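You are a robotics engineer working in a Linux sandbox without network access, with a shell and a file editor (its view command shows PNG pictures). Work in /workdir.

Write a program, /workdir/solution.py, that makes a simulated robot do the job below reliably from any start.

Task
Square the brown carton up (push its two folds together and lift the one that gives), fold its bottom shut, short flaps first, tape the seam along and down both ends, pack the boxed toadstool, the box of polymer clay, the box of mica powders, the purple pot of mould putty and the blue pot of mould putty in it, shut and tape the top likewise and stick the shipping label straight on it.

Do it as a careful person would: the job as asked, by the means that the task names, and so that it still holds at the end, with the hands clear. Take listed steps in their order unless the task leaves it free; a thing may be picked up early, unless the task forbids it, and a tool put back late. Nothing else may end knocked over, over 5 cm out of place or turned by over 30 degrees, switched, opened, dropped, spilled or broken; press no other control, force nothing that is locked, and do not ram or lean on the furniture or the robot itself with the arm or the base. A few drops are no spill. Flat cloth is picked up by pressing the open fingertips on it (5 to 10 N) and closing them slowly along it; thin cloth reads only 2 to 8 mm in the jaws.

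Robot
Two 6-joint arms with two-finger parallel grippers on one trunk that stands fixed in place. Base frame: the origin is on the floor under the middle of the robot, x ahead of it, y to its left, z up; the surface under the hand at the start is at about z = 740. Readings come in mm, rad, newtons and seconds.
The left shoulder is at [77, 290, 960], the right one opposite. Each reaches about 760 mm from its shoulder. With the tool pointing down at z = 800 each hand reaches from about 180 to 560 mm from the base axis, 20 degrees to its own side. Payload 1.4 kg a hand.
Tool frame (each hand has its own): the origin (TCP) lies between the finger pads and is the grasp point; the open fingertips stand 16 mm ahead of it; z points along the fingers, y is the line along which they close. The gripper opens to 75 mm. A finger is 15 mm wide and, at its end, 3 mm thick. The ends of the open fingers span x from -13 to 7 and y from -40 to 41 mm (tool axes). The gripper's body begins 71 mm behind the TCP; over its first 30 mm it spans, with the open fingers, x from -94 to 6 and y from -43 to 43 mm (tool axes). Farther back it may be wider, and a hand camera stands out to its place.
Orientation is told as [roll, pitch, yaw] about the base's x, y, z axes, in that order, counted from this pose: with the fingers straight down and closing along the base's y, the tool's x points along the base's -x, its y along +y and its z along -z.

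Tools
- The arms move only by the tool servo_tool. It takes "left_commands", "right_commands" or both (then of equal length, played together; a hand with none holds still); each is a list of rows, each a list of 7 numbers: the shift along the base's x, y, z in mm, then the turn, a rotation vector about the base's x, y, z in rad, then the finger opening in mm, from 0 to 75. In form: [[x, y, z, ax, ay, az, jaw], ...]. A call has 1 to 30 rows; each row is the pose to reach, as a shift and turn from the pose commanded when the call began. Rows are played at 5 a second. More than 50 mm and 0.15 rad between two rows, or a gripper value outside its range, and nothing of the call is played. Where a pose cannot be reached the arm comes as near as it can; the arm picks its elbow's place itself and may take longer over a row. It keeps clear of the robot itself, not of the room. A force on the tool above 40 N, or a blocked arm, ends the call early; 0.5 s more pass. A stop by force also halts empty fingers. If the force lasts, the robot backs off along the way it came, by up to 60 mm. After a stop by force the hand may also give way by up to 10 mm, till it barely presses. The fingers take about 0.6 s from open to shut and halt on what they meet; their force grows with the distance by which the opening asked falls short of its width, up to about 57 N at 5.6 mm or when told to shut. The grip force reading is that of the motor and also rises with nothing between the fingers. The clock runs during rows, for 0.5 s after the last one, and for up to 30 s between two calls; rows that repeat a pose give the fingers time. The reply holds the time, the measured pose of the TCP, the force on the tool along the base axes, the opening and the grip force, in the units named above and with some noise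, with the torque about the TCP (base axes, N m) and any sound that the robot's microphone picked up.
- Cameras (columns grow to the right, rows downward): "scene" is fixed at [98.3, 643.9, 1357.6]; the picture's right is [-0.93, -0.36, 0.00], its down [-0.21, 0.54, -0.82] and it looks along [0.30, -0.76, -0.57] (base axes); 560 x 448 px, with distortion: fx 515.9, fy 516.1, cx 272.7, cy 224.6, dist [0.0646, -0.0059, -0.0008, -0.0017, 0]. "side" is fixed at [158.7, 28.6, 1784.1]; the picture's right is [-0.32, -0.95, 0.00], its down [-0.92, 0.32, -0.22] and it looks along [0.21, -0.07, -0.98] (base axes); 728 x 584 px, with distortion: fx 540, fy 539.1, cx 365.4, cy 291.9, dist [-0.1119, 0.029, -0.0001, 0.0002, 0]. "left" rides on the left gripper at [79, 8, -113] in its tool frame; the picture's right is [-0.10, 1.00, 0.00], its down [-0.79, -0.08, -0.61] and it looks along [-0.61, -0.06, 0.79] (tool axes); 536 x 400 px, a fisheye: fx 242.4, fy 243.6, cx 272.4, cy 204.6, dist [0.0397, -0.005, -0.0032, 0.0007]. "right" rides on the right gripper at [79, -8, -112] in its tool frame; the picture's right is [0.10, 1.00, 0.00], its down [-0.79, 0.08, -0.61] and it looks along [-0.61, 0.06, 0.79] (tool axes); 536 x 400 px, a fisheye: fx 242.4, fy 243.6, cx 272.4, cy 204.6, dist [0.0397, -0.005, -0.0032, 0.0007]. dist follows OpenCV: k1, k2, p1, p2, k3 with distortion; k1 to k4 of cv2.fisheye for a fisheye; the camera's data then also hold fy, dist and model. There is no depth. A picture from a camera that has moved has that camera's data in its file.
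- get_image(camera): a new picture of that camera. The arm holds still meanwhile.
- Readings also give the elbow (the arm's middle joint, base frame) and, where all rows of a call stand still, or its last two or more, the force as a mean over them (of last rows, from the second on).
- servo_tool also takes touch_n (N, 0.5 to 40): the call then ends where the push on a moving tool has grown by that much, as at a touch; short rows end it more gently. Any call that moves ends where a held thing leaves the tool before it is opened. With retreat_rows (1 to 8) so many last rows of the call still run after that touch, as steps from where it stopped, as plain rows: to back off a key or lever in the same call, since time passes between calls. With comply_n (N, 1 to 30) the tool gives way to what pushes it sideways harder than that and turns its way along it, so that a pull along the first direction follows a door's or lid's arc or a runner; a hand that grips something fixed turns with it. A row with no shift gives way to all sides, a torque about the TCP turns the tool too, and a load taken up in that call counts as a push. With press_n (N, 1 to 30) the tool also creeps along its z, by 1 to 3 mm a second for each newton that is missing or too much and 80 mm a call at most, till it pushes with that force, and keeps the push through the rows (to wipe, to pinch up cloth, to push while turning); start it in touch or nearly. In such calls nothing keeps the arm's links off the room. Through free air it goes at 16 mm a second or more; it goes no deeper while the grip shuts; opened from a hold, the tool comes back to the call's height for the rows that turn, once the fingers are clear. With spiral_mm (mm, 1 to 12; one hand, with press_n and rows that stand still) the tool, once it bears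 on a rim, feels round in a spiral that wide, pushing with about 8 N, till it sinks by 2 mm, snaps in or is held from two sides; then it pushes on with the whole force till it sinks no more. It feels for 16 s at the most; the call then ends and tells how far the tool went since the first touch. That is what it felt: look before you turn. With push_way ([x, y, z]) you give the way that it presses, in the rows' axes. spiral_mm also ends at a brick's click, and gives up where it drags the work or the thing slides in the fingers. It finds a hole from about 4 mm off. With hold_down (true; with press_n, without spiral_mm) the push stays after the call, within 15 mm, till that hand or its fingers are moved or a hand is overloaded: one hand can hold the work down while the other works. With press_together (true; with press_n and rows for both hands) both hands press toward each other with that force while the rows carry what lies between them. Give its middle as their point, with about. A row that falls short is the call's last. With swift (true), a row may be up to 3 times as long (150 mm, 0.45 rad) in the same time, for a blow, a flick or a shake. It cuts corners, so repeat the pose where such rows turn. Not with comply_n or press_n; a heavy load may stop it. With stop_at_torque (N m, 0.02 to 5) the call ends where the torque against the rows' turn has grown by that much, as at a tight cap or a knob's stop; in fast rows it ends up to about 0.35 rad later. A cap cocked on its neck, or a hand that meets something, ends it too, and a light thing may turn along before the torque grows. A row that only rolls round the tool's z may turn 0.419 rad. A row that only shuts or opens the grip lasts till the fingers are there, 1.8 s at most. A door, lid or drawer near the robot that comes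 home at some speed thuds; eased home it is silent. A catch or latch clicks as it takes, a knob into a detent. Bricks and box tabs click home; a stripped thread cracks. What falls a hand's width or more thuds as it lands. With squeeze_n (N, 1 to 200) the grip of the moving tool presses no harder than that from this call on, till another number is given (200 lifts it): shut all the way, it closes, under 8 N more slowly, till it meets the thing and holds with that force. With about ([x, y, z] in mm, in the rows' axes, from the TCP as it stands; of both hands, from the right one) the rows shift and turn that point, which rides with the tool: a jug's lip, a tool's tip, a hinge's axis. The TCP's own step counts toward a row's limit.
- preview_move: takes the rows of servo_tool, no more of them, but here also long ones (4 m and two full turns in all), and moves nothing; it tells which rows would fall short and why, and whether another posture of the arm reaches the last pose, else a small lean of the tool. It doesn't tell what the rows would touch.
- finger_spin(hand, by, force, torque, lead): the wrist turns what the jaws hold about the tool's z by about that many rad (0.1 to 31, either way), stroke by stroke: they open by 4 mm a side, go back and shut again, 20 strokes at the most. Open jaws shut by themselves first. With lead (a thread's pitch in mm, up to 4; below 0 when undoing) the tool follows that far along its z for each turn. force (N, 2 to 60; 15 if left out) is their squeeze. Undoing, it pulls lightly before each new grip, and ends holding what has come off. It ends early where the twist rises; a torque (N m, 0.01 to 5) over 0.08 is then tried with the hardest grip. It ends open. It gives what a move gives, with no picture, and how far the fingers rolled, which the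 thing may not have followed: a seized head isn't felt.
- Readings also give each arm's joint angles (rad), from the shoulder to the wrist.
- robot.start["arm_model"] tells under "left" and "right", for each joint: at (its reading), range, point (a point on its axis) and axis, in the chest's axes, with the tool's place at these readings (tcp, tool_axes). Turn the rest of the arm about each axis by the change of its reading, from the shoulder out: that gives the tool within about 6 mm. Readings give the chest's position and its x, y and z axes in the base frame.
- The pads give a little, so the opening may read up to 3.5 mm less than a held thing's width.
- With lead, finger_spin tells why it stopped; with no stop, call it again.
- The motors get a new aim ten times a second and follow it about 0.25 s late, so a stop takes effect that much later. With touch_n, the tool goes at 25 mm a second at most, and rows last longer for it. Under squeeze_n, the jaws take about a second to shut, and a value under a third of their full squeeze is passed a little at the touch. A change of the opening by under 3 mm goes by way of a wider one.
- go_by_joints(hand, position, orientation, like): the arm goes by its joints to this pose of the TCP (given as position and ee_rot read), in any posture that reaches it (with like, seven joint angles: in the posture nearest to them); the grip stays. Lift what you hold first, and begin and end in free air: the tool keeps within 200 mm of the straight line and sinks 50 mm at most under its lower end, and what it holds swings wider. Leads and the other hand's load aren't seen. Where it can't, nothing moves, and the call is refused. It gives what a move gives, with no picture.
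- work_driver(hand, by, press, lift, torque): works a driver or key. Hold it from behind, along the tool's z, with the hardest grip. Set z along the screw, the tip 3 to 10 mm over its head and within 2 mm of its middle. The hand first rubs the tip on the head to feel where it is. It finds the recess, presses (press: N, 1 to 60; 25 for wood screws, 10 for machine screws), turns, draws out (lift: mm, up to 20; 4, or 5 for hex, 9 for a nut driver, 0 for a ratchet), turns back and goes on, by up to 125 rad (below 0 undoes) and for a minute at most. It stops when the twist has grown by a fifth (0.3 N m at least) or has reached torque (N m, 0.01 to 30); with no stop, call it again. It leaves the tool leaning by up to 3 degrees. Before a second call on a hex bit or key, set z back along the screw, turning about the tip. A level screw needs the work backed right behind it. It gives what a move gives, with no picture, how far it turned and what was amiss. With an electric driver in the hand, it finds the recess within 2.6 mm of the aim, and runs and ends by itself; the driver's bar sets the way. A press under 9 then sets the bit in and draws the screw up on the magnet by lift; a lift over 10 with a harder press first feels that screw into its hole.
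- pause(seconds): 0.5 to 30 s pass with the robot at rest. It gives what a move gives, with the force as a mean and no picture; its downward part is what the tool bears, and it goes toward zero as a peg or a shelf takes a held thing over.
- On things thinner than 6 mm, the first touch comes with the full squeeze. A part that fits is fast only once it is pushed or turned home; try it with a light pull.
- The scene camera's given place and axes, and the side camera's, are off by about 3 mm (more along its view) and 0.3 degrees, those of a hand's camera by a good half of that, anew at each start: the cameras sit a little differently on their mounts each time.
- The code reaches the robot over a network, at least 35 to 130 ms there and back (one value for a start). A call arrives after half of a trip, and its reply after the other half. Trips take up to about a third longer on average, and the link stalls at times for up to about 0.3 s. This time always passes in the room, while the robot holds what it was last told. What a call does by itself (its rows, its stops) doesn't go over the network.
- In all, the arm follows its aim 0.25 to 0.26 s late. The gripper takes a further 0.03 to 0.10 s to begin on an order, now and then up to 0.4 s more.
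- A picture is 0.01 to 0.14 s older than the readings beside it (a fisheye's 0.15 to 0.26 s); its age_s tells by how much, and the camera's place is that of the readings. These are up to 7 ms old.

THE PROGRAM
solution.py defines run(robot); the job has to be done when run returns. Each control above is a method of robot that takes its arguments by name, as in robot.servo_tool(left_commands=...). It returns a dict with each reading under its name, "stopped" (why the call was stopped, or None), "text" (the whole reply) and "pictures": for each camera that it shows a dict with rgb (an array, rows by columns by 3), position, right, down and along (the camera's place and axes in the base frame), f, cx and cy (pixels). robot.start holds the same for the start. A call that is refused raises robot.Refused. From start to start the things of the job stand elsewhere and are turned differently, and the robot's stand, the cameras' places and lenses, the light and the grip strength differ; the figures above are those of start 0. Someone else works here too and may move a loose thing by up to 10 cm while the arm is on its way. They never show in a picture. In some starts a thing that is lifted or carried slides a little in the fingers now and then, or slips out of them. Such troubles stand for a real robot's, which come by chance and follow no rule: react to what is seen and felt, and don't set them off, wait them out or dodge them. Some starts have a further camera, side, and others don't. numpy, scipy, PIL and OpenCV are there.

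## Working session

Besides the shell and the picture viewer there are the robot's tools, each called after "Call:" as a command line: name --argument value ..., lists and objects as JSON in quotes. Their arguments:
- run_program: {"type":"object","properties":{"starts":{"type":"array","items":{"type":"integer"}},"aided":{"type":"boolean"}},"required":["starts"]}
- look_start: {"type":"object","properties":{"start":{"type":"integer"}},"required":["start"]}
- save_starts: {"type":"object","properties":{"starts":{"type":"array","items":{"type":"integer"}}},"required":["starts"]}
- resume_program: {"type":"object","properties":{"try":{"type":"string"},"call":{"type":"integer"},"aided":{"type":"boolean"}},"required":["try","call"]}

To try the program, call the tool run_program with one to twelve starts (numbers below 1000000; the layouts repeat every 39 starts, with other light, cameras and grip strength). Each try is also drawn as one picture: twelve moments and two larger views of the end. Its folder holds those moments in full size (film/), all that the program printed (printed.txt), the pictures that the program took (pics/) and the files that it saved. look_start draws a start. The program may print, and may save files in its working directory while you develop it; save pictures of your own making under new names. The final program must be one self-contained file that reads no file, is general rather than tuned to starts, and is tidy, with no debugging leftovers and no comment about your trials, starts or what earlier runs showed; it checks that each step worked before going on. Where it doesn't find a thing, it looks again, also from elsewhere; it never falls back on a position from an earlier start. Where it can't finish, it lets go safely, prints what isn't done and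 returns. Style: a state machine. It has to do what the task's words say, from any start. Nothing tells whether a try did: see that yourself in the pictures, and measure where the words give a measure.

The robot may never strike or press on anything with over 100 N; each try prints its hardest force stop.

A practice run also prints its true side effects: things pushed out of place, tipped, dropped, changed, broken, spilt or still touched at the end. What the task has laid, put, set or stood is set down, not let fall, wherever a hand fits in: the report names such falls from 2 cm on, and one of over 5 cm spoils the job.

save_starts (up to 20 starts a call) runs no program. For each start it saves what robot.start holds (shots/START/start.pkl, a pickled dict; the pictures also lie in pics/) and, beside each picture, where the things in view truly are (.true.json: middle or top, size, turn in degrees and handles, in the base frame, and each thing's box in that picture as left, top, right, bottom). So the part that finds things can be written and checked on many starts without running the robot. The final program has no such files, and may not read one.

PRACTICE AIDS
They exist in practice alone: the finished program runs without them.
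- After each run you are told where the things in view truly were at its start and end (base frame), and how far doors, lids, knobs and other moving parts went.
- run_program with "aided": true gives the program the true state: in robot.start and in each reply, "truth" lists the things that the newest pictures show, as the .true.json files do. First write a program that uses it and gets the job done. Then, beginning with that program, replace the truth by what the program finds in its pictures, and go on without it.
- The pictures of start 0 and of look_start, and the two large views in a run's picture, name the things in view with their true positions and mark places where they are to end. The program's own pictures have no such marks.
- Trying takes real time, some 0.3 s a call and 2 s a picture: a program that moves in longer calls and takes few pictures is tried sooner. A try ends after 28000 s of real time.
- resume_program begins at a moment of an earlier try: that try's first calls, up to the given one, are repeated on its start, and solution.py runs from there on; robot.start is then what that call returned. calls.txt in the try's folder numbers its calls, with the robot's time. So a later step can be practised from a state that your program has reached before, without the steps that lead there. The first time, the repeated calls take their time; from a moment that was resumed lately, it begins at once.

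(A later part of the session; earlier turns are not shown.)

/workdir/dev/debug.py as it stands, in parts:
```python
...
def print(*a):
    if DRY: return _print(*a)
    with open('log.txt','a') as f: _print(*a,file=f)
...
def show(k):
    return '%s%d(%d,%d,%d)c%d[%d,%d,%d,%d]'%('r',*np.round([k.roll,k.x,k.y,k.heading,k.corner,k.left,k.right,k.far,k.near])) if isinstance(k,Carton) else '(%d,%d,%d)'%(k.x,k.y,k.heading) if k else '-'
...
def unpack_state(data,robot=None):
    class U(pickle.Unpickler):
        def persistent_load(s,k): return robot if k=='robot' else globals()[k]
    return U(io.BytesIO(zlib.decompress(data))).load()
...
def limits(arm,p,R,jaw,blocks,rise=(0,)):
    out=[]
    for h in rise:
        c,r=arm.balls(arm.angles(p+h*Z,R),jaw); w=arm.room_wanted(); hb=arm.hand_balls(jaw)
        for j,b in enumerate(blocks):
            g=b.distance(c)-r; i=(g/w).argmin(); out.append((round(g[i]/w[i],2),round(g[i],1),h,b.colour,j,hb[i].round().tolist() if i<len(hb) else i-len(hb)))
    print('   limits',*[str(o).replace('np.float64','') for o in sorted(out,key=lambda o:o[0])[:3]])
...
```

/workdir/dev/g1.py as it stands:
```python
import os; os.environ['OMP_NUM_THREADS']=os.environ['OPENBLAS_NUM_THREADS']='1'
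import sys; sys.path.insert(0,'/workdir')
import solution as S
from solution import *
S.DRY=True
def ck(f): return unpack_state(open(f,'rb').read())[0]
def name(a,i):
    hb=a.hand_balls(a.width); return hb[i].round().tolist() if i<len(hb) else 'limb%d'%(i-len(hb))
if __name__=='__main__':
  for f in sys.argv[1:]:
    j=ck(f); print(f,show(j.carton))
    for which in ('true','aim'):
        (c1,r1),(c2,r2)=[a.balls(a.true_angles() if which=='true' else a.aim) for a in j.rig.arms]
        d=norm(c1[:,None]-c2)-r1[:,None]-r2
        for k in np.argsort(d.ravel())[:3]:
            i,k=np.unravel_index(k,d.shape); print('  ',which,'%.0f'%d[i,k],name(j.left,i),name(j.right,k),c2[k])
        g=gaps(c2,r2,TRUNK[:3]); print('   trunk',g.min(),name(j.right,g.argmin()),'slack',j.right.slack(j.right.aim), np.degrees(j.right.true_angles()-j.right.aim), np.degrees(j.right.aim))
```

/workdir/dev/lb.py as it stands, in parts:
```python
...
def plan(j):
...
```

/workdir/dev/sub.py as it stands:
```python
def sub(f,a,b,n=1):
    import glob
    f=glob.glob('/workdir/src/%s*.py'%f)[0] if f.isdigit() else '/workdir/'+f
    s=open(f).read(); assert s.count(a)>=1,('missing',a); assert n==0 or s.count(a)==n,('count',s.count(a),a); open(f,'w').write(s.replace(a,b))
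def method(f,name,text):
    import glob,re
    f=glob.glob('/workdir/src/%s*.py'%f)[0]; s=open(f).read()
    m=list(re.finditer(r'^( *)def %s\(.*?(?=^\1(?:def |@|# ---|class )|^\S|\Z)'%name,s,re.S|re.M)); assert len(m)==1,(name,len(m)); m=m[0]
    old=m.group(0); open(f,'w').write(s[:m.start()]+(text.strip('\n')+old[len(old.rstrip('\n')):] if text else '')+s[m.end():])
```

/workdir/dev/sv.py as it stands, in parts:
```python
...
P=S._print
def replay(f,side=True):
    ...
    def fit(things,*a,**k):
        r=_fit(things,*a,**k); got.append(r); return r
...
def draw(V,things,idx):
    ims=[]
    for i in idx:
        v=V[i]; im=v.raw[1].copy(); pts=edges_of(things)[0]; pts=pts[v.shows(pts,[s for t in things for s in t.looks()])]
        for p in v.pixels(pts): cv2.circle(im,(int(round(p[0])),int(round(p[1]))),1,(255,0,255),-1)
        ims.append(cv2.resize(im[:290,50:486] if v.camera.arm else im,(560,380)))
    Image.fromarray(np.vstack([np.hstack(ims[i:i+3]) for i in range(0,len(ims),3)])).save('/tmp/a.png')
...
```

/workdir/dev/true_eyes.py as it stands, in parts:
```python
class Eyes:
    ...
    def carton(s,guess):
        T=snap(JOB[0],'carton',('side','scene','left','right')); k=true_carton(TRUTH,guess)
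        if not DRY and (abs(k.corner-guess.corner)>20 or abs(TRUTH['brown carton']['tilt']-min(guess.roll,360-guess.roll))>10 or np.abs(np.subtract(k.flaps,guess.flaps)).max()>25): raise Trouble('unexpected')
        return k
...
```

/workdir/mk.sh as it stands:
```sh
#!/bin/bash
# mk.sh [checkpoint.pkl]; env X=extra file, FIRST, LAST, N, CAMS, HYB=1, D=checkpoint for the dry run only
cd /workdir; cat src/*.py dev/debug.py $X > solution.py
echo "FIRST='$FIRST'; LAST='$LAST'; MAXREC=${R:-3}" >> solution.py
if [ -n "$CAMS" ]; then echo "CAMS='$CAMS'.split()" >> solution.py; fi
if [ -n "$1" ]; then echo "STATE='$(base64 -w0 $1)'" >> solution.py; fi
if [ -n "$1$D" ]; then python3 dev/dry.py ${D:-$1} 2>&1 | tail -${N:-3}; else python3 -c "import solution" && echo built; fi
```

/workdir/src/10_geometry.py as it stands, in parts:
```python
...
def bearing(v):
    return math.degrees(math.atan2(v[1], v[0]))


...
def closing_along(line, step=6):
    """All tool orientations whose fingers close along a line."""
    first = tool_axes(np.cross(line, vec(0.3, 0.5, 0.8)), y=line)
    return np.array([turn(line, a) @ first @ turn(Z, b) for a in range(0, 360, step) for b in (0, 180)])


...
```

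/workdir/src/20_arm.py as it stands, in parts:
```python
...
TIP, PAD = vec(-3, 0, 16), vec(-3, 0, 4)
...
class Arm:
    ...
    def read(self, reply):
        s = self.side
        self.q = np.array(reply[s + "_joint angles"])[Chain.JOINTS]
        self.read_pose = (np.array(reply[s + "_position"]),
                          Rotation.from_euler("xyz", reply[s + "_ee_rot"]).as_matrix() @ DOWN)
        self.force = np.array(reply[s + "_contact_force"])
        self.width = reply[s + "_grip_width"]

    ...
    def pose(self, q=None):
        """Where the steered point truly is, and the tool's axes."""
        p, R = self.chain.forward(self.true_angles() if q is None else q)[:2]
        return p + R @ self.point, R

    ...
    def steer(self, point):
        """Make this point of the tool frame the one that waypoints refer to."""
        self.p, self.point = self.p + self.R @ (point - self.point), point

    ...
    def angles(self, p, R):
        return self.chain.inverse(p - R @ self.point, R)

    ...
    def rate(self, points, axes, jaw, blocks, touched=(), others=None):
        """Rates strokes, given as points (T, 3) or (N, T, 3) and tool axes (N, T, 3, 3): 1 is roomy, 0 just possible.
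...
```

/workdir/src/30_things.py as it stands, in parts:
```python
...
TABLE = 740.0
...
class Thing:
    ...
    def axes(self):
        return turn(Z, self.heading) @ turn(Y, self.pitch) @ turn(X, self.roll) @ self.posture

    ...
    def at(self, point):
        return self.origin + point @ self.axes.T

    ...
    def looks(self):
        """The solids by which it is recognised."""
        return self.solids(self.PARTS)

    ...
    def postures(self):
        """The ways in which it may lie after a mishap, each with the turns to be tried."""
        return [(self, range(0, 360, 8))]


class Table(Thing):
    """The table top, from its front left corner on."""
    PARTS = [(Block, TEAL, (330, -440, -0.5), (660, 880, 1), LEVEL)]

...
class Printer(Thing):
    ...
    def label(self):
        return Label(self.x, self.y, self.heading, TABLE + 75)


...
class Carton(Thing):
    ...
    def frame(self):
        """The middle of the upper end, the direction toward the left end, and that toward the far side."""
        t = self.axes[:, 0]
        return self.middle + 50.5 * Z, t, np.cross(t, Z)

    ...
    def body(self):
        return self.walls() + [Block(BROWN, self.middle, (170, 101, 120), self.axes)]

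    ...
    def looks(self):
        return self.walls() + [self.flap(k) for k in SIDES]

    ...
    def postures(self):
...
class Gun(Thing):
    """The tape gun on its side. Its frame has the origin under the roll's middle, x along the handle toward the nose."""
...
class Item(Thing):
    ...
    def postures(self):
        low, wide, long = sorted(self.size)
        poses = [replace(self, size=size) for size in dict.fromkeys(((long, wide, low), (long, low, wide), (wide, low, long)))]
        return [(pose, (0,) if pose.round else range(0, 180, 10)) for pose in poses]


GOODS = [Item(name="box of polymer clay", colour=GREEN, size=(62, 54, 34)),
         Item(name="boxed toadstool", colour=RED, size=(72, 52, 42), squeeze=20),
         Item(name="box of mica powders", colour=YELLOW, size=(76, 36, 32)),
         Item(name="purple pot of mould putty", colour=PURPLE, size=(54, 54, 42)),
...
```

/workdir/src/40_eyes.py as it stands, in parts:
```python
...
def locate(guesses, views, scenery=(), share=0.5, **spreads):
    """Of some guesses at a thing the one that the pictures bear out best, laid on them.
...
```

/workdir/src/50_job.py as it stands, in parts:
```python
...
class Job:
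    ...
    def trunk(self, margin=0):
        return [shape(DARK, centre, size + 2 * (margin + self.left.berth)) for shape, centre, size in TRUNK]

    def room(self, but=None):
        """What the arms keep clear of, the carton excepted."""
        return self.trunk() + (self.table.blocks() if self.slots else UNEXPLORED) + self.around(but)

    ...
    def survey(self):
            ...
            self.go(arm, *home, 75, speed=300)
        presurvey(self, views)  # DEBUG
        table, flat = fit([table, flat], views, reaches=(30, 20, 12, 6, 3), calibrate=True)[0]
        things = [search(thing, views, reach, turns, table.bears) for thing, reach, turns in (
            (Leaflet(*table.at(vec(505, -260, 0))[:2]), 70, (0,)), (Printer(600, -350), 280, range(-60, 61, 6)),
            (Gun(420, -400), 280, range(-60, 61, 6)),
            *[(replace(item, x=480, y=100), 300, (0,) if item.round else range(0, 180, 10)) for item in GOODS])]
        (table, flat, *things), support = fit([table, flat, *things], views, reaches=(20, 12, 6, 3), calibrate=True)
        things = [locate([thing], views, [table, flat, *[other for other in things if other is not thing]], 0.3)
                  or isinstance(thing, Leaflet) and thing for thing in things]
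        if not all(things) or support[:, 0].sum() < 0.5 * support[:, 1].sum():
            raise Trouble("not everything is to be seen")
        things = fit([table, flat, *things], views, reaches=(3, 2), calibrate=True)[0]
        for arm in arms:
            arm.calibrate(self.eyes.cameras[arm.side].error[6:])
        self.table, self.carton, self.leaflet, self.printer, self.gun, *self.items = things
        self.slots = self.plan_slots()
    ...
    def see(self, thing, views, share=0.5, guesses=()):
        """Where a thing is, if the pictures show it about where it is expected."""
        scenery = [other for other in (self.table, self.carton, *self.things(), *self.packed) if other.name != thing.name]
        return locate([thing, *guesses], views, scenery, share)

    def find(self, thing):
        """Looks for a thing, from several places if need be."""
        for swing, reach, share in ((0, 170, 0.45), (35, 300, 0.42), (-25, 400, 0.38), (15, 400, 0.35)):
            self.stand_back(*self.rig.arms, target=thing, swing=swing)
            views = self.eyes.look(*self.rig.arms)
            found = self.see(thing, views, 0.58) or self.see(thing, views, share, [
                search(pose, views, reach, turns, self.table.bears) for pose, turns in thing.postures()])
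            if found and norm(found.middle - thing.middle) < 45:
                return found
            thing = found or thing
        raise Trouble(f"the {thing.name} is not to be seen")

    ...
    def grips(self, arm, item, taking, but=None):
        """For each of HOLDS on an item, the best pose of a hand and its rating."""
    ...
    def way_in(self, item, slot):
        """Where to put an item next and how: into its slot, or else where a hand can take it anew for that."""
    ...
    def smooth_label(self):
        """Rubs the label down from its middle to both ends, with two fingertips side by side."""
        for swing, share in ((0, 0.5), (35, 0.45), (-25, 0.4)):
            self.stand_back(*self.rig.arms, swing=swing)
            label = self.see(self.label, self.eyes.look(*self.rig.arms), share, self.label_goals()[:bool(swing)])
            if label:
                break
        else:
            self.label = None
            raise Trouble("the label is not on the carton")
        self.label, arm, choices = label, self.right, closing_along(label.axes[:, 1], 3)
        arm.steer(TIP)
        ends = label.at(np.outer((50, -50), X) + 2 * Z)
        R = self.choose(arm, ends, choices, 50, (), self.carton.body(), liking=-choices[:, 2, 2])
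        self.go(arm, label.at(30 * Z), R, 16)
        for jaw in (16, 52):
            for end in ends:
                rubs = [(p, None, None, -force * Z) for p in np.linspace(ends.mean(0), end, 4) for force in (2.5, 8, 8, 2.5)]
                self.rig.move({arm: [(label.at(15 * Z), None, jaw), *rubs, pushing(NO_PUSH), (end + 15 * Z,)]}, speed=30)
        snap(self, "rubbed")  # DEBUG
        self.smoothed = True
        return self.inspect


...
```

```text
truly, at the end (base frame, mm): brown carton middle [531.0, -157.0, 792.0], turned -49.0 degrees; boxed toadstool middle [487.0, -272.0, 768.0], turned 133.0 degrees; brown carton inside top [473.0, -207.0, 748.0], turned -49.0 degrees; box of polymer clay middle [549.0, -231.0, 764.0], turned 129.0 degrees; box of mica powders middle [425.0, -193.0, 764.0], turned 134.0 degrees; pot of mould putty middle [460.0, -136.0, 768.0], turned -76.0 degrees; pot of mould putty middle [502.0, -184.0, 764.0], turned -18.0 degrees; shipping label middle [494.0, -183.0, 845.0], turned -137.0 degrees; brown carton right top flap middle [518.0, -262.0, 839.0], turned to 89.8 degrees (shut 90.0, open 0.0); brown carton back top flap middle [446.0, -236.0, 843.0], turned to 90.0 degrees (shut 90.0, open 0.0); brown carton front top flap middle [502.0, -182.0, 843.0], turned to 90.1 degrees (shut 90.0, open 0.0); brown carton left top flap middle [430.0, -156.0, 839.0], turned to 89.8 degrees (shut 90.0, open 0.0); brown carton right wall middle [544.0, -290.0, 792.0], turned to 88.1 degrees (shut 90.0, open 0.0); brown carton back wall middle [418.0, -261.0, 792.0], turned to 91.9 degrees (shut 90.0, open 0.0); brown carton left wall middle [404.0, -128.0, 792.0], turned to 88.1 degrees (shut 90.0, open 0.0); brown carton back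 bottom flap middle [446.0, -236.0, 742.0], turned to 90.0 degrees (shut 90.0, open 0.0)
truly, parts that move: brown carton left bottom flap turns from 90 (shut) to 0 (open) degrees: 0 at the start, 0 to 145.3 on the way, 89.7 at the end; brown carton front bottom flap turns from 90 (shut) to 0 (open) degrees: 0 at the start, -2.8 to 90.3 on the way, 90 at the end; brown carton left wall turns from 90 (shut) to 0 (open) degrees: 2 at the start, 2 to 135 on the way, 88.1 at the end; brown carton back bottom flap turns from 90 (shut) to 0 (open) degrees: 0 at the start, -21.6 to 90.3 on the way, 90 at the end; brown carton back wall turns from 90 (shut) to 0 (open) degrees: 178 at the start, 45 to 178 on the way, 91.9 at the end; brown carton left top flap turns from 90 (shut) to 0 (open) degrees: 0 at the start, -14.9 to 130 on the way, 89.8 at the end; brown carton front top flap turns from 90 (shut) to 0 (open) degrees: 0 at the start, -19 to 90.3 on the way, 90.1 at the end; brown carton back top flap turns from 90 (shut) to 0 (open) degrees: 0 at the start, -7.7 to 90.3 on the way, 90 at the end

start 134: the program ran to its end; ended at 1524 s after 787 calls; force stops 0; side effects: none; picture: runs/092_start134/film.png
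truly, at the start (base frame, mm): brown carton middle [384.0, -173.0, 742.0], turned -87.0 degrees; boxed toadstool middle [444.0, -9.0, 761.0], turned 9.0 degrees; brown carton inside top [340.0, -176.0, 818.0], turned -87.0 degrees; box of polymer clay middle [433.0, 74.0, 757.0], turned 176.0 degrees; box of mica powders middle [519.0, 118.0, 756.0], turned -94.0 degrees; pot of mould putty middle [275.0, 40.0, 761.0], turned -77.0 degrees; pot of mould putty middle [306.0, 150.0, 761.0], turned 179.0 degrees; shipping label middle [611.0, -432.0, 815.0], turned -84.0 degrees; brown carton front bottom flap middle [296.0, -178.0, 742.0], turned to 0.0 degrees (shut 90.0, open 0.0); brown carton back bottom flap middle [303.0, -328.0, 751.0], turned to 0.0 degrees (shut 90.0, open 0.0); brown carton left bottom flap middle [298.0, -148.0, 748.0], turned to 0.0 degrees (shut 90.0, open 0.0); brown carton back wall middle [392.0, -323.0, 751.0], turned to 178.0 degrees (shut 90.0, open 0.0); brown carton left wall middle [383.0, -143.0, 748.0], turned to 2.0 degrees (shut 90.0, open 0.0); brown carton right bottom flap middle [309.0, -357.0, 744.0], turned to -0.0 degrees (shut 90.0, open 0.0); brown carton left top flap middle [468.0, -139.0, 748.0], turned to 0.0 degrees (shut 90.0, open 0.0); brown carton front top flap middle [473.0, -169.0, 742.0], turned to 0.0 degrees (shut 90.0, open 0.0)
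truly, at the end (base frame, mm): brown carton middle [427.0, -166.0, 792.0], turned -58.0 degrees; boxed toadstool middle [371.0, -281.0, 768.0], turned -58.0 degrees; brown carton inside top [362.0, -207.0, 748.0], turned -58.0 degrees; box of polymer clay middle [433.0, -246.0, 764.0], turned 126.0 degrees; box of mica powders middle [313.0, -187.0, 763.0], turned 127.0 degrees; pot of mould putty middle [359.0, -145.0, 768.0], turned -48.0 degrees; pot of mould putty middle [393.0, -188.0, 764.0], turned 148.0 degrees; shipping label middle [392.0, -195.0, 845.0], turned 33.0 degrees; brown carton right top flap middle [399.0, -268.0, 839.0], turned to 89.9 degrees (shut 90.0, open 0.0); brown carton left top flap middle [328.0, -151.0, 839.0], turned to 89.9 degrees (shut 90.0, open 0.0); brown carton back top flap middle [332.0, -232.0, 843.0], turned to 89.9 degrees (shut 90.0, open 0.0); brown carton front top flap middle [395.0, -186.0, 843.0], turned to 90.2 degrees (shut 90.0, open 0.0); brown carton right wall middle [420.0, -299.0, 792.0], turned to 88.0 degrees (shut 90.0, open 0.0); brown carton left wall middle [306.0, -119.0, 792.0], turned to 88.0 degrees (shut 90.0, open 0.0); brown carton back wall middle [300.0, -252.0, 792.0], turned to 92.0 degrees (shut 90.0, open 0.0); red tape gun middle [382.0, -497.0, 769.0], turned 6.0 degrees
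truly, parts that move: brown carton front bottom flap turns from 90 (shut) to 0 (open) degrees: 0 at the start, -3.8 to 90.3 on the way, 90 at the end; brown carton back bottom flap turns from 90 (shut) to 0 (open) degrees: 0 at the start, -21.9 to 90.3 on the way, 90 at the end; brown carton left bottom flap turns from 90 (shut) to 0 (open) degrees: 0 at the start, 0 to 152.9 on the way, 89.7 at the end; brown carton back wall turns from 90 (shut) to 0 (open) degrees: 178 at the start, 45 to 178 on the way, 92 at the end; brown carton left wall turns from 90 (shut) to 0 (open) degrees: 2 at the start, 2 to 135 on the way, 88 at the end; brown carton right bottom flap turns from 90 (shut) to 0 (open) degrees: -0 at the start, -0 to 136.6 on the way, 89.7 at the end; brown carton left top flap turns from 90 (shut) to 0 (open) degrees: 0 at the start, -12 to 130 on the way, 89.9 at the end; brown carton front top flap turns from 90 (shut) to 0 (open) degrees: 0 at the start, -18 to 90.3 on the way, 90.2 at the end

start 136: the program ran to its end; ended at 1696 s after 926 calls; force stops 0; side effects: none; picture: runs/092_start136/film.png
truly, at the start (base frame, mm): brown carton middle [505.0, -65.0, 742.0], turned -90.0 degrees; boxed toadstool middle [510.0, 110.0, 761.0], turned 0.0 degrees; brown carton inside top [460.0, -65.0, 818.0], turned -90.0 degrees; box of polymer clay middle [679.0, 49.0, 757.0], turned -168.0 degrees; box of mica powders middle [649.0, 120.0, 756.0], turned 1.0 degrees; pot of mould putty middle [358.0, 150.0, 761.0], turned 6.0 degrees; pot of mould putty middle [490.0, 217.0, 761.0], turned -10.0 degrees; shipping label middle [675.0, -385.0, 815.0], turned -90.0 degrees; brown carton front bottom flap middle [416.0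, -65.0, 742.0], turned to 0.0 degrees (shut 90.0, open 0.0); brown carton left bottom flap middle [420.0, -35.0, 748.0], turned to 0.0 degrees (shut 90.0, open 0.0); brown carton back bottom flap middle [416.0, -215.0, 751.0], turned to 0.0 degrees (shut 90.0, open 0.0); brown carton left wall middle [505.0, -35.0, 748.0], turned to 2.0 degrees (shut 90.0, open 0.0); brown carton back wall middle [505.0, -215.0, 751.0], turned to 178.0 degrees (shut 90.0, open 0.0); brown carton left top flap middle [590.0, -35.0, 748.0], turned to 0.0 degrees (shut 90.0, open 0.0); brown carton front top flap middle [594.0, -65.0, 742.0], turned to 0.0 degrees (shut 90.0, open 0.0); brown carton back top flap middle [594.0, -215.0, 751.0], turned to 0.0 degrees (shut 90.0, open 0.0)
truly, at the end (base frame, mm): brown carton middle [516.0, -36.0, 792.0], turned -44.0 degrees; boxed toadstool middle [483.0, -160.0, 768.0], turned -44.0 degrees; brown carton inside top [463.0, -91.0, 748.0], turned -44.0 degrees; box of polymer clay middle [538.0, -113.0, 764.0], turned 143.0 degrees; box of mica powders middle [413.0, -81.0, 763.0], turned -41.0 degrees; pot of mould putty middle [441.0, -24.0, 768.0], turned 99.0 degrees; pot of mould putty middle [488.0, -61.0, 764.0], turned 136.0 degrees; shipping label middle [487.0, -72.0, 845.0], turned 46.0 degrees; brown carton right top flap middle [514.0, -141.0, 839.0], turned to 89.9 degrees (shut 90.0, open 0.0); brown carton back top flap middle [440.0, -123.0, 843.0], turned to 89.9 degrees (shut 90.0, open 0.0); brown carton front top flap middle [490.0, -63.0, 843.0], turned to 90.2 degrees (shut 90.0, open 0.0); brown carton right wall middle [542.0, -167.0, 792.0], turned to 88.0 degrees (shut 90.0, open 0.0); brown carton back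 wall middle [414.0, -151.0, 792.0], turned to 92.0 degrees (shut 90.0, open 0.0); brown carton left top flap middle [416.0, -45.0, 839.0], turned to 89.9 degrees (shut 90.0, open 0.0); brown carton left wall middle [387.0, -20.0, 792.0], turned to 88.0 degrees (shut 90.0, open 0.0); brown carton back bottom flap middle [440.0, -123.0, 742.0], turned to 90.0 degrees (shut 90.0, open 0.0)
truly, parts that move: brown carton front bottom flap turns from 90 (shut) to 0 (open) degrees: 0 at the start, -3.1 to 90.3 on the way, 90 at the end; brown carton left bottom flap turns from 90 (shut) to 0 (open) degrees: 0 at the start, 0 to 153.5 on the way, 89.7 at the end; brown carton back bottom flap turns from 90 (shut) to 0 (open) degrees: 0 at the start, -17.6 to 90.3 on the way, 90 at the end; brown carton left wall turns from 90 (shut) to 0 (open) degrees: 2 at the start, 2 to 135 on the way, 88 at the end; brown carton back wall turns from 90 (shut) to 0 (open) degrees: 178 at the start, 45 to 178 on the way, 92 at the end; brown carton left top flap turns from 90 (shut) to 0 (open) degrees: 0 at the start, -10.3 to 130 on the way, 89.9 at the end; brown carton front top flap turns from 90 (shut) to 0 (open) degrees: 0 at the start, -19.9 to 90.3 on the way, 90.2 at the end; brown carton back top flap turns from 90 (shut) to 0 (open) degrees: 0 at the start, -6.3 to 90.3 on the way, 89.9 at the end

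start 140: the program ran to its end; ended at 1772 s after 971 calls; force stops 0; side effects: none; picture: runs/092_start140/film.png
truly, at the start (base frame, mm): brown carton middle [355.0, -15.0, 742.0], turned -90.0 degrees; boxed toadstool middle [274.0, 254.0, 761.0], turned -87.0 degrees; brown carton inside top [310.0, -15.0, 818.0], turned -90.0 degrees; box of polymer clay middle [363.0, 221.0, 757.0], turned 0.0 degrees; box of mica powders middle [520.0, 55.0, 756.0], turned -101.0 degrees; pot of mould putty middle [222.0, 141.0, 761.0], turned -67.0 degrees; pot of mould putty middle [492.0, 224.0, 761.0], turned 179.0 degrees; shipping label middle [525.0, -335.0, 815.0], turned -90.0 degrees; brown carton front bottom flap middle [266.0, -15.0, 742.0], turned to 0.0 degrees (shut 90.0, open 0.0); brown carton left bottom flap middle [270.0, 15.0, 748.0], turned to 0.0 degrees (shut 90.0, open 0.0); brown carton back bottom flap middle [266.0, -165.0, 751.0], turned to 0.0 degrees (shut 90.0, open 0.0); brown carton left wall middle [355.0, 15.0, 748.0], turned to 2.0 degrees (shut 90.0, open 0.0); brown carton back wall middle [355.0, -165.0, 751.0], turned to 178.0 degrees (shut 90.0, open 0.0); brown carton left top flap middle [440.0, 15.0, 748.0], turned to 0.0 degrees (shut 90.0, open 0.0); brown carton front top flap middle [444.0, -15.0, 742.0], turned to 0.0 degrees (shut 90.0, open 0.0); brown carton back top flap middle [444.0, -165.0, 751.0], turned to 0.0 degrees (shut 90.0, open 0.0)
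truly, at the end (base frame, mm): brown carton middle [457.0, -45.0, 792.0], turned -47.0 degrees; boxed toadstool middle [417.0, -166.0, 768.0], turned -42.0 degrees; box of polymer clay middle [477.0, -123.0, 764.0], turned -43.0 degrees; box of mica powders middle [348.0, -82.0, 763.0], turned 137.0 degrees; pot of mould putty middle [379.0, -24.0, 768.0], turned -51.0 degrees; pot of mould putty middle [427.0, -70.0, 766.0], turned 51.0 degrees; shipping label middle [424.0, -78.0, 845.0], turned -139.0 degrees; brown carton left top flap middle [356.0, -48.0, 839.0], turned to 89.9 degrees (shut 90.0, open 0.0); brown carton front top flap middle [429.0, -71.0, 843.0], turned to 90.2 degrees (shut 90.0, open 0.0); brown carton right top flap middle [448.0, -150.0, 839.0], turned to 89.9 degrees (shut 90.0, open 0.0); brown carton back top flap middle [375.0, -127.0, 843.0], turned to 90.0 degrees (shut 90.0, open 0.0); brown carton left wall middle [329.0, -21.0, 792.0], turned to 88.4 degrees (shut 90.0, open 0.0); brown carton right wall middle [474.0, -178.0, 792.0], turned to 88.4 degrees (shut 90.0, open 0.0); brown carton back wall middle [347.0, -153.0, 792.0], turned to 91.6 degrees (shut 90.0, open 0.0); brown carton left bottom flap middle [356.0, -48.0, 745.0], turned to 89.7 degrees (shut 90.0, open 0.0); brown carton front bottom flap middle [429.0, -71.0, 742.0], turned to 90.0 degrees (shut 90.0, open 0.0)
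truly, parts that move: brown carton front bottom flap turns from 90 (shut) to 0 (open) degrees: 0 at the start, -4 to 90.3 on the way, 90 at the end; brown carton left bottom flap turns from 90 (shut) to 0 (open) degrees: 0 at the start, 0 to 145.5 on the way, 89.7 at the end; brown carton back bottom flap turns from 90 (shut) to 0 (open) degrees: 0 at the start, -22 to 90.3 on the way, 90 at the end; brown carton left wall turns from 90 (shut) to 0 (open) degrees: 2 at the start, 2 to 135 on the way, 88.4 at the end; brown carton back wall turns from 90 (shut) to 0 (open) degrees: 178 at the start, 45 to 178 on the way, 91.6 at the end; brown carton left top flap turns from 90 (shut) to 0 (open) degrees: 0 at the start, -16.1 to 130.1 on the way, 89.9 at the end; brown carton front top flap turns from 90 (shut) to 0 (open) degrees: 0 at the start, -21 to 90.3 on the way, 90.2 at the end; brown carton back top flap turns from 90 (shut) to 0 (open) degrees: 0 at the start, -7.7 to 90.3 on the way, 90 at the end
```

```bash
cd /workdir; for d in runs/092*; do echo -n "${d##*start}: "; grep -E "^[a-z_]+: |^Not done|^The job|tight|^CK [0-9]+ (make_room|place_carton)" $d/log.txt | grep -v "tight fold_long" | sed -E 's/\(the readings.*//; s/; the commanded.*//; s/^CK ([0-9]+) ([a-z_]+).*/\2@\1/' | tr -s ' ' | tr '\n' ';' | cut -c1-700; echo; done; grep TROUBLE runs/092_start126/log.txt | cut -c1-200; cat dev/sv.py
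```

```text
117: pack: the boxed toadstool has moved;The job is done.;

122:  tight tape 1933 left 0.20;The job is done.;

126: survey: not everything is to be seen;survey: not everything is to be seen;survey: not everything is to be seen;Not done: squaring the carton, shutting and taping the bottom, packing the box of polymer clay, packing the boxed toadstool, packing the box of mica powders, packing the purple pot of mould putty, packing the blue pot of mould putty, shutting and taping the top, sticking the label on;

128: place_carton@314;The job is done.;

130: square: the fold does not give; tight tape 1933 left 0.24;pack: something is in the way of the box of mica powders;pack: the blue pot of mould putty has slid in the fingers;place_carton@678;make_room@820; tight smooth_label 2198 right -100.72;smooth_label: the right hand finds no posture for its work; tight smooth_label 2198 right -100.80;smooth_label: the right hand finds no posture for its work; tight smooth_label 2198 right -100.78;smooth_label: the right hand finds no posture for its work; tight smooth_label 2198 right -100.78;smooth_label: the right hand finds no posture for its work; tight smooth_label 2198 right -100.80;smooth_label: the right hand finds no posture for its work; tight

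132: tape: the tape does not take;pack: the box of polymer clay has moved;pack: stopped in row 11 (right hand): the held thing left the tool;The job is done.;

134: place_carton@349;The job is done.;

136: pack: the carton has moved;pack: the purple pot of mould putty has moved;pack: the blue pot of mould putty has moved;The job is done.;

140: tape: the tape gun has moved;place_carton@407;pack: stopped in row 9 (left hand): the held thing left the tool;pack: the blue pot of mould putty has moved;return_gun: the tape gun has moved;The job is done.;

151: tape: the tape gun has moved;pack: no grip takes the box of polymer clay into the carton;The job is done.;

152: pack: the box of mica powders has moved;pack: the purple pot of mould putty has moved;pack: stopped in row 7 (right hand): the held thing left the tool;return_gun: the tape gun has moved;The job is done.;

153: place_carton@357;place_carton@401;The job is done.;

TROUBLE [('survey', 1465)]  398/497/0% 1471/1652/0% 692/903/0% 139/300/16% 249/313/0% 324/448/0% 260/430/2% 176/246/4%
TROUBLE [('survey', 1465)]  401/495/0% 1448/1624/0% 824/1059/0% 104/267/16% 255/329/0% 265/370/0% 231/384/3% 143/204/5%
TROUBLE [('survey', 1465)]  407/501/0% 1447/1619/0% 813/1052/0% 105/266/12% 251/323/0% 264/371/0% 221/379/2% 145/204/5%
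import sys; sys.path.insert(0,'/workdir/dev')
from g1 import *
import time
from PIL import Image
P=S._print
def replay(f,side=True):
    job,raw,T=unpack_state(open(f,'rb').read()); S.TRUTH.clear(); S.TRUTH.update(T); S.TRUTH.pop('gauge',0); S.LINES.clear()
    for c in job.eyes.cameras.values(): c.error=0*c.error; c.light=vec(0,0,4.6); c.__dict__.update(EXTRA(c))
    groups=[raw[:4],raw[4:8]]+[[r] for r in raw[8:]]; V=[]
    def look(*a,**k):
        v=[View(*r) for r in groups.pop(0) if side or r[0].name!='side']; V.extend(v); return v
    job.eyes.look=look; job.go=lambda *a,**k:0; job.vantages=lambda arm,*a:(np.tile(arm.p,(3,1)),np.tile(arm.R,(3,1,1)),0); job.slots=None
    S.surveyed=lambda *a:0; S.RENDER=True; got=[]; _fit=S.fit
    def fit(things,*a,**k):
        r=_fit(things,*a,**k); got.append(r); return r
    S.fit=fit
    try: Job.survey(job); ok=True
    except Trouble as e: ok=False
    S.fit=_fit
    things={}
    for r in got: things.update({(type(t).__name__,t.name):t for t in r[0]})
    return job,V,ok,list(things.values())
EXTRA=lambda c:{}
def draw(V,things,idx):
    ims=[]
    for i in idx:
        v=V[i]; im=v.raw[1].copy(); pts=edges_of(things)[0]; pts=pts[v.shows(pts,[s for t in things for s in t.looks()])]
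        for p in v.pixels(pts): cv2.circle(im,(int(round(p[0])),int(round(p[1]))),1,(255,0,255),-1)
        ims.append(cv2.resize(im[:290,50:486] if v.camera.arm else im,(560,380)))
    Image.fromarray(np.vstack([np.hstack(ims[i:i+3]) for i in range(0,len(ims),3)])).save('/tmp/a.png')
if __name__=='__main__':
    for f in sys.argv[1:]:
        t0=time.time(); job,V,ok,things=replay(f,not os.environ.get('NOSIDE')); dt=time.time()-t0
        sup=S.fit(things,V,reaches=(2,))[1]; r=sup[:,0]/sup[:,1].clip(1); S.DRY=False
        E=[(t,truly(t,S.TRUTH)) for t in things]; S.DRY=True; d=np.array([(a.origin-b.origin)[:2] for a,b in E if b]).reshape(-1,2)
        sh=[int(a)/max(int(b),1)-2*int(c[:-1])/100 for a,b,c in (l.split('/') for l in S.LINES[-7:])]
        P(f[5:].split('/')[0].replace('_start',':'),'ok ' if ok else 'BAD','all %.2f worst %.2f'%(sup[:,0].sum()/sup[:,1].sum(),r.min()),'share %.2f'%min(sh),*(['bias (%.0f,%.0f) dev %.1f'%(*d.mean(0),norm(d-d.mean(0)).max())] if len(d) else []),'%ds'%dt)
        if os.environ.get('V'):
            P(' '.join('%s%d'%(v.camera.name[0],100*x) for v,x in zip(V,r))); P(*S.LINES)
            for c in job.eyes.cameras.values(): P(c.name,c.error/c.spread)
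            draw(V,things,np.argsort(r)[:6])
```

```bash
cd /workdir; ./mk.sh; cat > /tmp/t.py <<'E'
import sys; sys.path.insert(0,'/workdir/dev')
from sv import *
import sv
f='runs/092_start126/pre.pkl'
job,raw,T=unpack_state(open(f,'rb').read()); P([r[0].name[0] for r in raw])
E
python3 /tmp/t.py; sed -i "s/    groups=\[raw\[:4\],raw\[4:8\]\]+\[\[r\] for r in raw\[8:\]\]; V=\[\]/    m=len(job.eyes.cameras); groups=[raw[:m],raw[m:2*m]]+[[r] for r in raw[2*m:]]; V=[]/" dev/sv.py; cat > /tmp/t.py <<'E'
import sys; sys.path.insert(0,'/workdir/dev')
from sv import *
_s=S.search
def search(t,*a,**k):
    r=_s(t,*a,**k); P('search',type(t).__name__,show(r)); return r
S.search=search
job,V,ok,things=replay('runs/092_start126/pre.pkl'); P(ok,S.LINES,[show(t) for t in things])
g=[t for t in things if isinstance(t,Gun)][0]
sup=S.fit([g],V,reaches=(2,))[1]; P(sup.T)
draw(V,[g],np.argsort(-sup[:,1])[:3])
P(show(_s(Gun(420,-400),V,280,range(-60,61,6),things[0].bears)))
E
python3 /tmp/t.py; grep -E "label|CK" runs/092_start130/log.txt | sed -n '/take_label/,$p' | head -16 | cut -c1-120;  grep -B7 "no grip" runs/092_start151/log.txt | cut -c1-130; grep -B7 "in the way" runs/092_start130/log.txt | cut -c1-130
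```

```text
built
['s', 'r', 'l', 's', 'r', 'l', 'l', 'l', 'l', 'l', 'l', 'l', 'l', 'l', 'r', 'r', 'r', 'r', 'r', 'r', 'r', 'r']
search Table (198,336,0)
search Flat (376,-94,92)
search Leaflet (727,64,0)
search Printer (660,-246,-12)
search Gun (392,-368,24)
search Item (528,244,160)
search Item (444,256,80)
search Item (508,152,110)
search Item (308,124,0)
search Item (292,220,0)
False ['409/501/0%', '1410/1587/0%', '823/1056/0%', '104/259/13%', '248/324/0%', '263/371/0%', '221/379/2%', '146/200/4%'] ['(211,333,0)', '(382,-126,92)', '(725,68,0)', '(657,-245,-9)', '(388,-364,26)', '(527,250,179)', '(446,263,84)', '(511,154,90)', '(309,126,-1)', '(290,225,0)']
[[71 81 37 71 59  3  9 34 49  8 23 46  0  8 62 33 46 30 55 30 64 39]
 [75 83 51 74 60  6 15 51 57 11 25 49  0 16 65 36 48 32 65 32 69 54]]
(392,-364,24)
CK 811 take_label t=1530
  label 0.00 70 21 -1 r270(479,-60,137)c87[90,90,90,90]
CK 820 make_room t=1548
  label 0.84 55 21 -1 r270(466,-7,137)c87[90,90,90,90]
  label 0.71 40 21 -1 r270(457,35,137)c87[90,90,90,90]
CK 840 take_label t=1596
  label 0.77 60 21 -1 r270(470,-11,134)c87[90,90,90,90]
CK 862 lay_label t=1646
154 see_load label (503,6,1) guess (1,-7,-1,3) err - 80/108/0% 
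CK 878 smooth_label t=1679
158 smooth_label label (488,8,315) guess (4,3,-1,0) err - 119/119/0% 
  tight smooth_label 2198 right -100.72
smooth_label: the right hand finds no posture for its work
TROUBLE [('smooth_label', 2198), ('choose', 1376)] 
CK 882 recover t=1681
CK 900 smooth_label t=1697
CK 338 flare_flaps t=636
55 confirm carton r270(404,-134,126)c91[-2,0,2,-2] guess (-3,2,-1,-4,4,2,0,2) err - 86/209/0% 
56 find carton r270(397,-135,124)c88[2,0,-10,-8] guess (4,3,1,0,0,2,0,-2) err - 197/308/0% 
CK 353 flare_flaps t=665
57 confirm carton r270(397,-133,125)c89[2,-2,-8,-10] guess (0,-2,-1,-2,0,2,-2,2) err - 130/292/0% 
58 find carton r270(397,-127,126)c88[-14,-12,-8,-8] guess (1,-7,-2,0,4,2,-2,0) err - 203/331/0% 
CK 366 pack t=688
pack: no grip takes the box of polymer clay into the carton
CK 453 pack t=863
box of mica powders left 0.07 [443.7 -49.5 780. ] [ 0.3 -0.4 -0.9] [ 0.4 -0.3 -0.9]
77 confirm powders (515,271,140) guess (-1,-4,-9,0) err - 58/68/0% 
78 confirm powders (515,270,140) guess (0,0,0,0) err - 55/67/0% 
79 confirm carton r270(496,-50,148)c88[-16,-8,-10,-8] guess (0,-2,0,-1,4,0,2,0) err - 91/127/0% 
80 see_load powders (447,-51,0) guess (-3,2,0,1) err - 22/25/0% 
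  in hand [ 3.3 -2.  -1.3] [-0.2 -0.1  0.3]
pack: something is in the way of the box of mica powders
```

View /tmp/a.png

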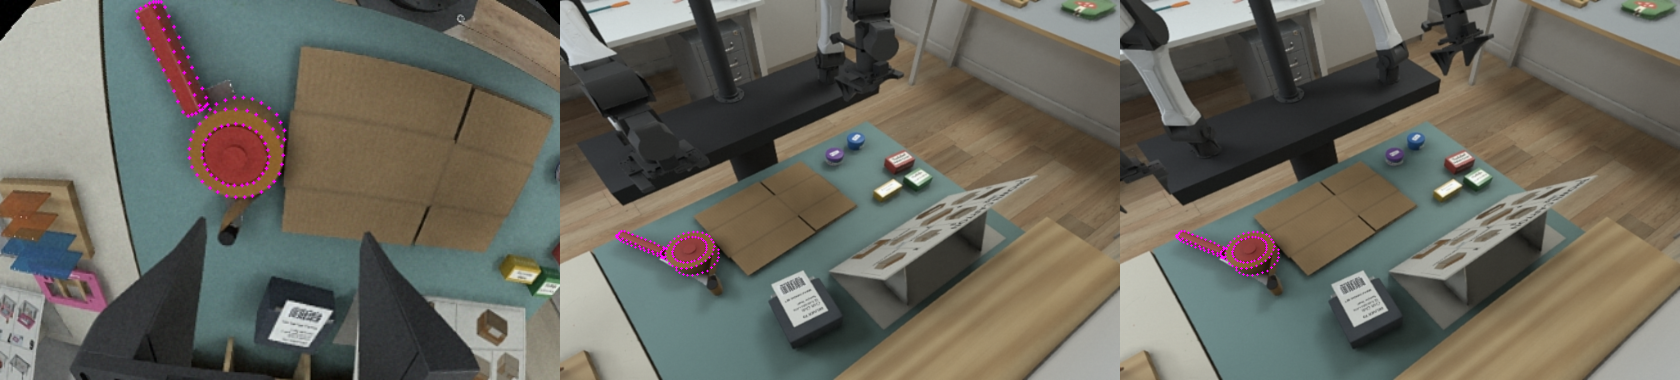

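```bash
cd /workdir; cat > /tmp/e.py <<'E'
import sys; sys.path.insert(0,'/workdir/dev')
from sub import *
sub('30','''        return [(self, range(0, 360, 8))]
''','''        return [(self, range(0, 360, 8))]

    def lookalikes(self):
        """The poses that a rough search cannot tell from this one."""
        return [self]
''')
sub('30','''        return [(pose, (0,) if pose.round else range(0, 180, 10)) for pose in poses]
''','''        return [(pose, (0,) if pose.round else range(0, 180, 10)) for pose in poses]

    def lookalikes(self):
        turns = (0, 45, 90, 135) if 0 < self.size[0] - self.size[1] < 15 else (0,)
        return [replace(self, heading=self.heading + angle) for angle in turns]
''')
sub('50','''locate([thing], views, [table, flat,''','''locate(thing.lookalikes(), views, [table, flat,''')
sub('50','''            found = self.see(thing, views, 0.58) or self.see(thing, views, share, [
                search(pose, views, reach, turns, self.table.bears) for pose, turns in thing.postures()])''','''            found = self.see(thing, views, 0.58) or self.see(thing, views, share, [
                guess for pose, turns in thing.postures()
                for guess in search(pose, views, reach, turns, self.table.bears).lookalikes()])''')
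sub('50','''        self.label, arm, choices = label, self.right, closing_along(label.axes[:, 1], 3)
        arm.steer(TIP)
        ends = label.at(np.outer((50, -50), X) + 2 * Z)
''','''        self.label, choices = label, closing_along(label.axes[:, 1], 3)
        ends = label.at(np.outer((50, -50), X) + 2 * Z)
        reach = self.right.rate(ends, choices[choices[:, 2, 2] < -0.7, None], 50, self.room(), self.carton.body())
        arm = self.right if reach.max() > 0.3 else self.left
''')
E
python3 /tmp/e.py; N=8 D=runs/092_start130/ck_878.pkl ./mk.sh | cut -c1-120; NOSIDE=1 python3 dev/sv.py runs/092_start126/pre.pkl; cat > /tmp/t.py <<'E'
import sys; sys.path.insert(0,'/workdir/dev')
from g1 import *
for f in ('runs/092_start151/ck_366.pkl','runs/092_start130/ck_453.pkl'):
    j=self=ck(f)
    item = next(item for name in self.slots for item in self.items if item.name == name)
    (along, across), (top, t, n) = self.slots[item.name], self.carton.frame()
    x, y, _ = top + along * t + across * n
    slot=replace(item, x=x, y=y, heading=self.carton.heading, level=TABLE + 8)
    print(show(item),show(j.carton),bearing(j.left.base-j.carton.origin),j.visits['place_carton'])
    for a in j.rig.arms:
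        print(a.side,a.point,j.grips(a,slot,False,item)[0].max(),j.grips(a,item,True,item)[0].max())
    try: plan, goal = self.way_in(item, slot)
    except Trouble as e:
        a=j.left; s,g=j.grips(a,item,True,item); p,R=g[s.argmax()]; limits(a,p,R,74,j.room(item)+j.trunk(15)[:1],(0,55)); print(np.degrees(a.angles(p,R))); continue
    a=plan.arm; a.steer(PAD); p,R=plan.put; print(plan.score,(np.array([t,n,Z])@R)[:,2], np.degrees(a.angles(p,R)))
    for h in (0,35,70): limits(a,p,R,43,self.carton.looks(),(h,))
E
python3 /tmp/t.py; grep -A14 "no grip" runs/092_start151/log.txt | grep -E "clay" | cut -c1-130;  grep -A16 "in the way" runs/092_start130/log.txt | grep -E "mica|powd|put|carton"| cut -c1-130
```

```text
== runs/092_start130/ck_878.pkl
CK 892 return_gun t=65
CK 900 finish t=84
CK 901 None t=86
The job is done.
time 86 cpu 0
092:126 ok  all 0.81 worst 0.71 share 0.14 20s
(205,265,66) r270(397,-127,126)c88[-14,-12,-8,-8] 128.2267682307189 0
left [-3.  0. 16.] 0.5836069954961055 -1.6616924238625703
right [-3.  0. 16.] 0.6038949236335606 -3.2496049500202573
   limits ((-1.16), (-3.5), 0, 0, 14, [2.0, 39.0, 14.0, 2.0]) ((-1.16), (-3.5), 55, 0, 14, [2.0, 39.0, 14.0, 2.0]) ((1.97), (31.5), 0, 0, 0, [84.0, 8.0, -119.0, 16.0])
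[ -5.1  25.4 133.9  41.8  88.3  49.3]
(514,267,131) r270(496,-51,148)c87[-12,-8,-8,-8] 141.10914976854275 0
left [-3.  0. 16.] -0.06675186124520355 0.9
right [-3.  0. 16.] -0.024878390808530437 -106.41729841962388
0.07135554750411127 [-0.5 -0.  -0.9] [43.3 50.1 85.6 15.2 95.2  9.9]
   limits ((-0.5), (-8.0), 0, 2, 4, [5.0, 3.0, -121.0, 7.0]) ((0.31), (3.4), 0, 2, 3, [-45.0, -34.0, -55.0, 12.0]) ((0.32), (3.5), 0, 2, 7, [-45.0, -34.0, -55.0, 12.0])
   limits ((-0.3), (-4.8), 35, 2, 4, [16.0, 4.0, -121.0, 7.0]) ((0.59), (5.3), 35, 2, 7, [-8.0, -34.0, -54.0, 12.0]) ((1.05), (9.3), 35, 2, 3, [-8.0, -34.0, -54.0, 12.0])
   limits ((0.94), (15.1), 70, 2, 4, [27.0, 5.0, -121.0, 7.0]) ((1.14), (10.2), 70, 2, 7, [-8.0, -34.0, -54.0, 12.0]) ((4.43), (67.3), 70, 2, 6, [-83.0, 34.0, -57.0, 12.0])
pack: no grip takes the box of polymer clay into the carton
63 recover clay - guess - err NONE 31/55/11% 
64 find clay - guess - err NONE 35/67/7% 
65 find clay - guess - err NONE 32/65/9% 41/65/11% 30/59/19% 33/60/9% 
66 find clay - guess - err NONE 39/66/6% 
67 find clay (205,265,159) guess (0,0,87,0) err - 40/65/6% 47/67/5% 20/64/14% 20/63/5% 
pack: something is in the way of the box of mica powders
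82 put   l(2,-1,6)w34 r(-1,0,-2)w75 
83 find carton r270(496,-52,148)c87[-10,-8,-8,-8] guess (0,0,0,0,-2,0,0,0) err - 166/251/0% 
87 recover powders (514,271,143) guess (0,0,-2,0) err - 23/36/0% 
88 find carton r270(496,-51,148)c88[-10,-8,-8,-8] guess (0,0,0,0,0,0,0,0) err - 170/252/0% 
box of mica powders left 0.10 [444.  -49.3 780. ] [ 0.3 -0.2 -0.9] [ 0.3 -0.2 -0.9]
89 confirm powders (515,270,140) guess (0,1,2,0) err - 57/67/0% 
90 confirm carton r270(496,-50,148)c88[-12,-8,-10,-8] guess (0,-1,0,0,2,0,2,0) err - 94/129/0% 
91 see_load powders (446,-53,0) guess (-2,2,0,1) err - 20/34/0% 
```

```bash
cd /workdir && cat > /tmp/t.py <<'E'
import sys,glob,re; sys.path.insert(0,'/workdir/dev')
from g1 import *
for run in ('091_start89','092_start130','092_start128','092_start132','092_start136','092_start122','092_start117'):
    txt=open(f'runs/{run}/log.txt').read(); n=re.search(r'CK (\d+) pack t=\d+\nbox of mica',txt).group(1)
    j=self=ck(f'runs/{run}/ck_{n}.pkl')
    item = next(item for name in self.slots for item in self.items if item.name == name); top, t, n = self.carton.frame()
    out=[]
    for along in (20,32,45,58):
        x, y, _ = top + along * t - 26 * n
        slot=replace(item, x=x, y=y, heading=self.carton.heading, level=TABLE + 8)
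        for a in j.rig.arms: a.steer(TIP)
        out.append('%d: %.2f/%.2f'%(along,*[j.grips(a,slot,False,item)[0].max() for a in j.rig.arms]))
        for a in j.rig.arms: a.steer(PAD)
        out.append('(%.2f/%.2f)'%tuple(j.grips(a,slot,False,item)[0].max() for a in j.rig.arms))
    print(run[9:],show(j.carton)[4:],*out)
E
python3 /tmp/t.py; grep -h -E "^(box|purple|blue)" runs/092*/log.txt | sed -E 's/\] \[.*//; s/\[.* (7[0-9]+)\..*/\1/' | awk '{print $(NF-1), $(NF-2), $1,$3,$NF}' | sort -n | head -14 | tr '\n' ';'; echo; grep -h " put " runs/092*/log.txt | grep -E "\(-?[0-9]+,-?[0-9]+,[1-9][0-9]\)" | cut -c1-70
```

```text
89 (483,-84,133)c87[0,0,-10,-8] 20: -0.08/0.39 (-0.10/0.28) 32: -0.19/0.38 (-0.06/0.26) 45: -0.08/0.22 (-0.08/0.16) 58: -0.07/0.12 (-0.18/0.15)
130 (496,-51,148)c87[-12,-8,-8,-8] 20: -0.25/0.38 (-0.23/0.34) 32: -0.18/0.39 (-0.26/0.34) 45: -0.07/-0.02 (-0.23/0.31) 58: -0.03/0.05 (-0.11/0.10)
128 (496,-100,138)c87[-18,-4,-8,-8] 20: -0.17/0.49 (-0.05/0.34) 32: -0.20/0.49 (-0.06/0.37) 45: -0.24/0.41 (-0.13/0.42) 58: -0.21/0.37 (-0.27/0.42)
132 (470,-208,130)c87[-12,-12,-10,-6] 20: -0.24/0.52 (-0.28/0.34) 32: -0.17/0.57 (-0.28/0.34) 45: -0.16/0.57 (-0.29/0.35) 58: -0.27/0.53 (-0.20/0.31)
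136 (466,-89,134)c88[-8,-14,-10,-6] 20: -0.17/0.49 (-0.23/0.36) 32: -0.06/0.51 (-0.22/0.35) 45: -0.06/0.52 (-0.21/0.30) 58: -0.14/0.42 (-0.12/0.30)
122 (420,-101,128)c88[-8,-12,-8,-8] 20: -0.14/0.57 (-0.23/0.36) 32: -0.06/0.57 (-0.15/0.37) 45: -0.02/0.57 (-0.03/0.47) 58: -0.10/0.53 (-0.09/0.51)
117 (376,-167,121)c87[-12,-10,-10,-8] 20: -0.25/0.57 (-0.24/0.34) 32: -0.17/0.57 (-0.27/0.42) 45: -0.06/0.61 (-0.22/0.42) 58: -0.03/0.61 (-0.11/0.45)
0.07 left box mica 780;0.10 left box mica 780;0.28 right boxed right 790;0.29 left box polymer 774;0.35 left boxed left 790;0.38 left boxed left 790;0.39 left boxed left 790;0.40 right boxed right 790;0.40 right purple of 790;0.41 left boxed left 790;0.41 left boxed left 790;0.41 left boxed left 790;0.41 left boxed left 790;0.43 right box mica 780;
37 put   l(-3,-3,-1)w75 r(4,-1,10)w22 snap
92 put   l(-2,1,34)w34 r(-2,0,-2)w75 
37 put   l(-3,0,3)w75 r(11,0,14)w22 snap
```

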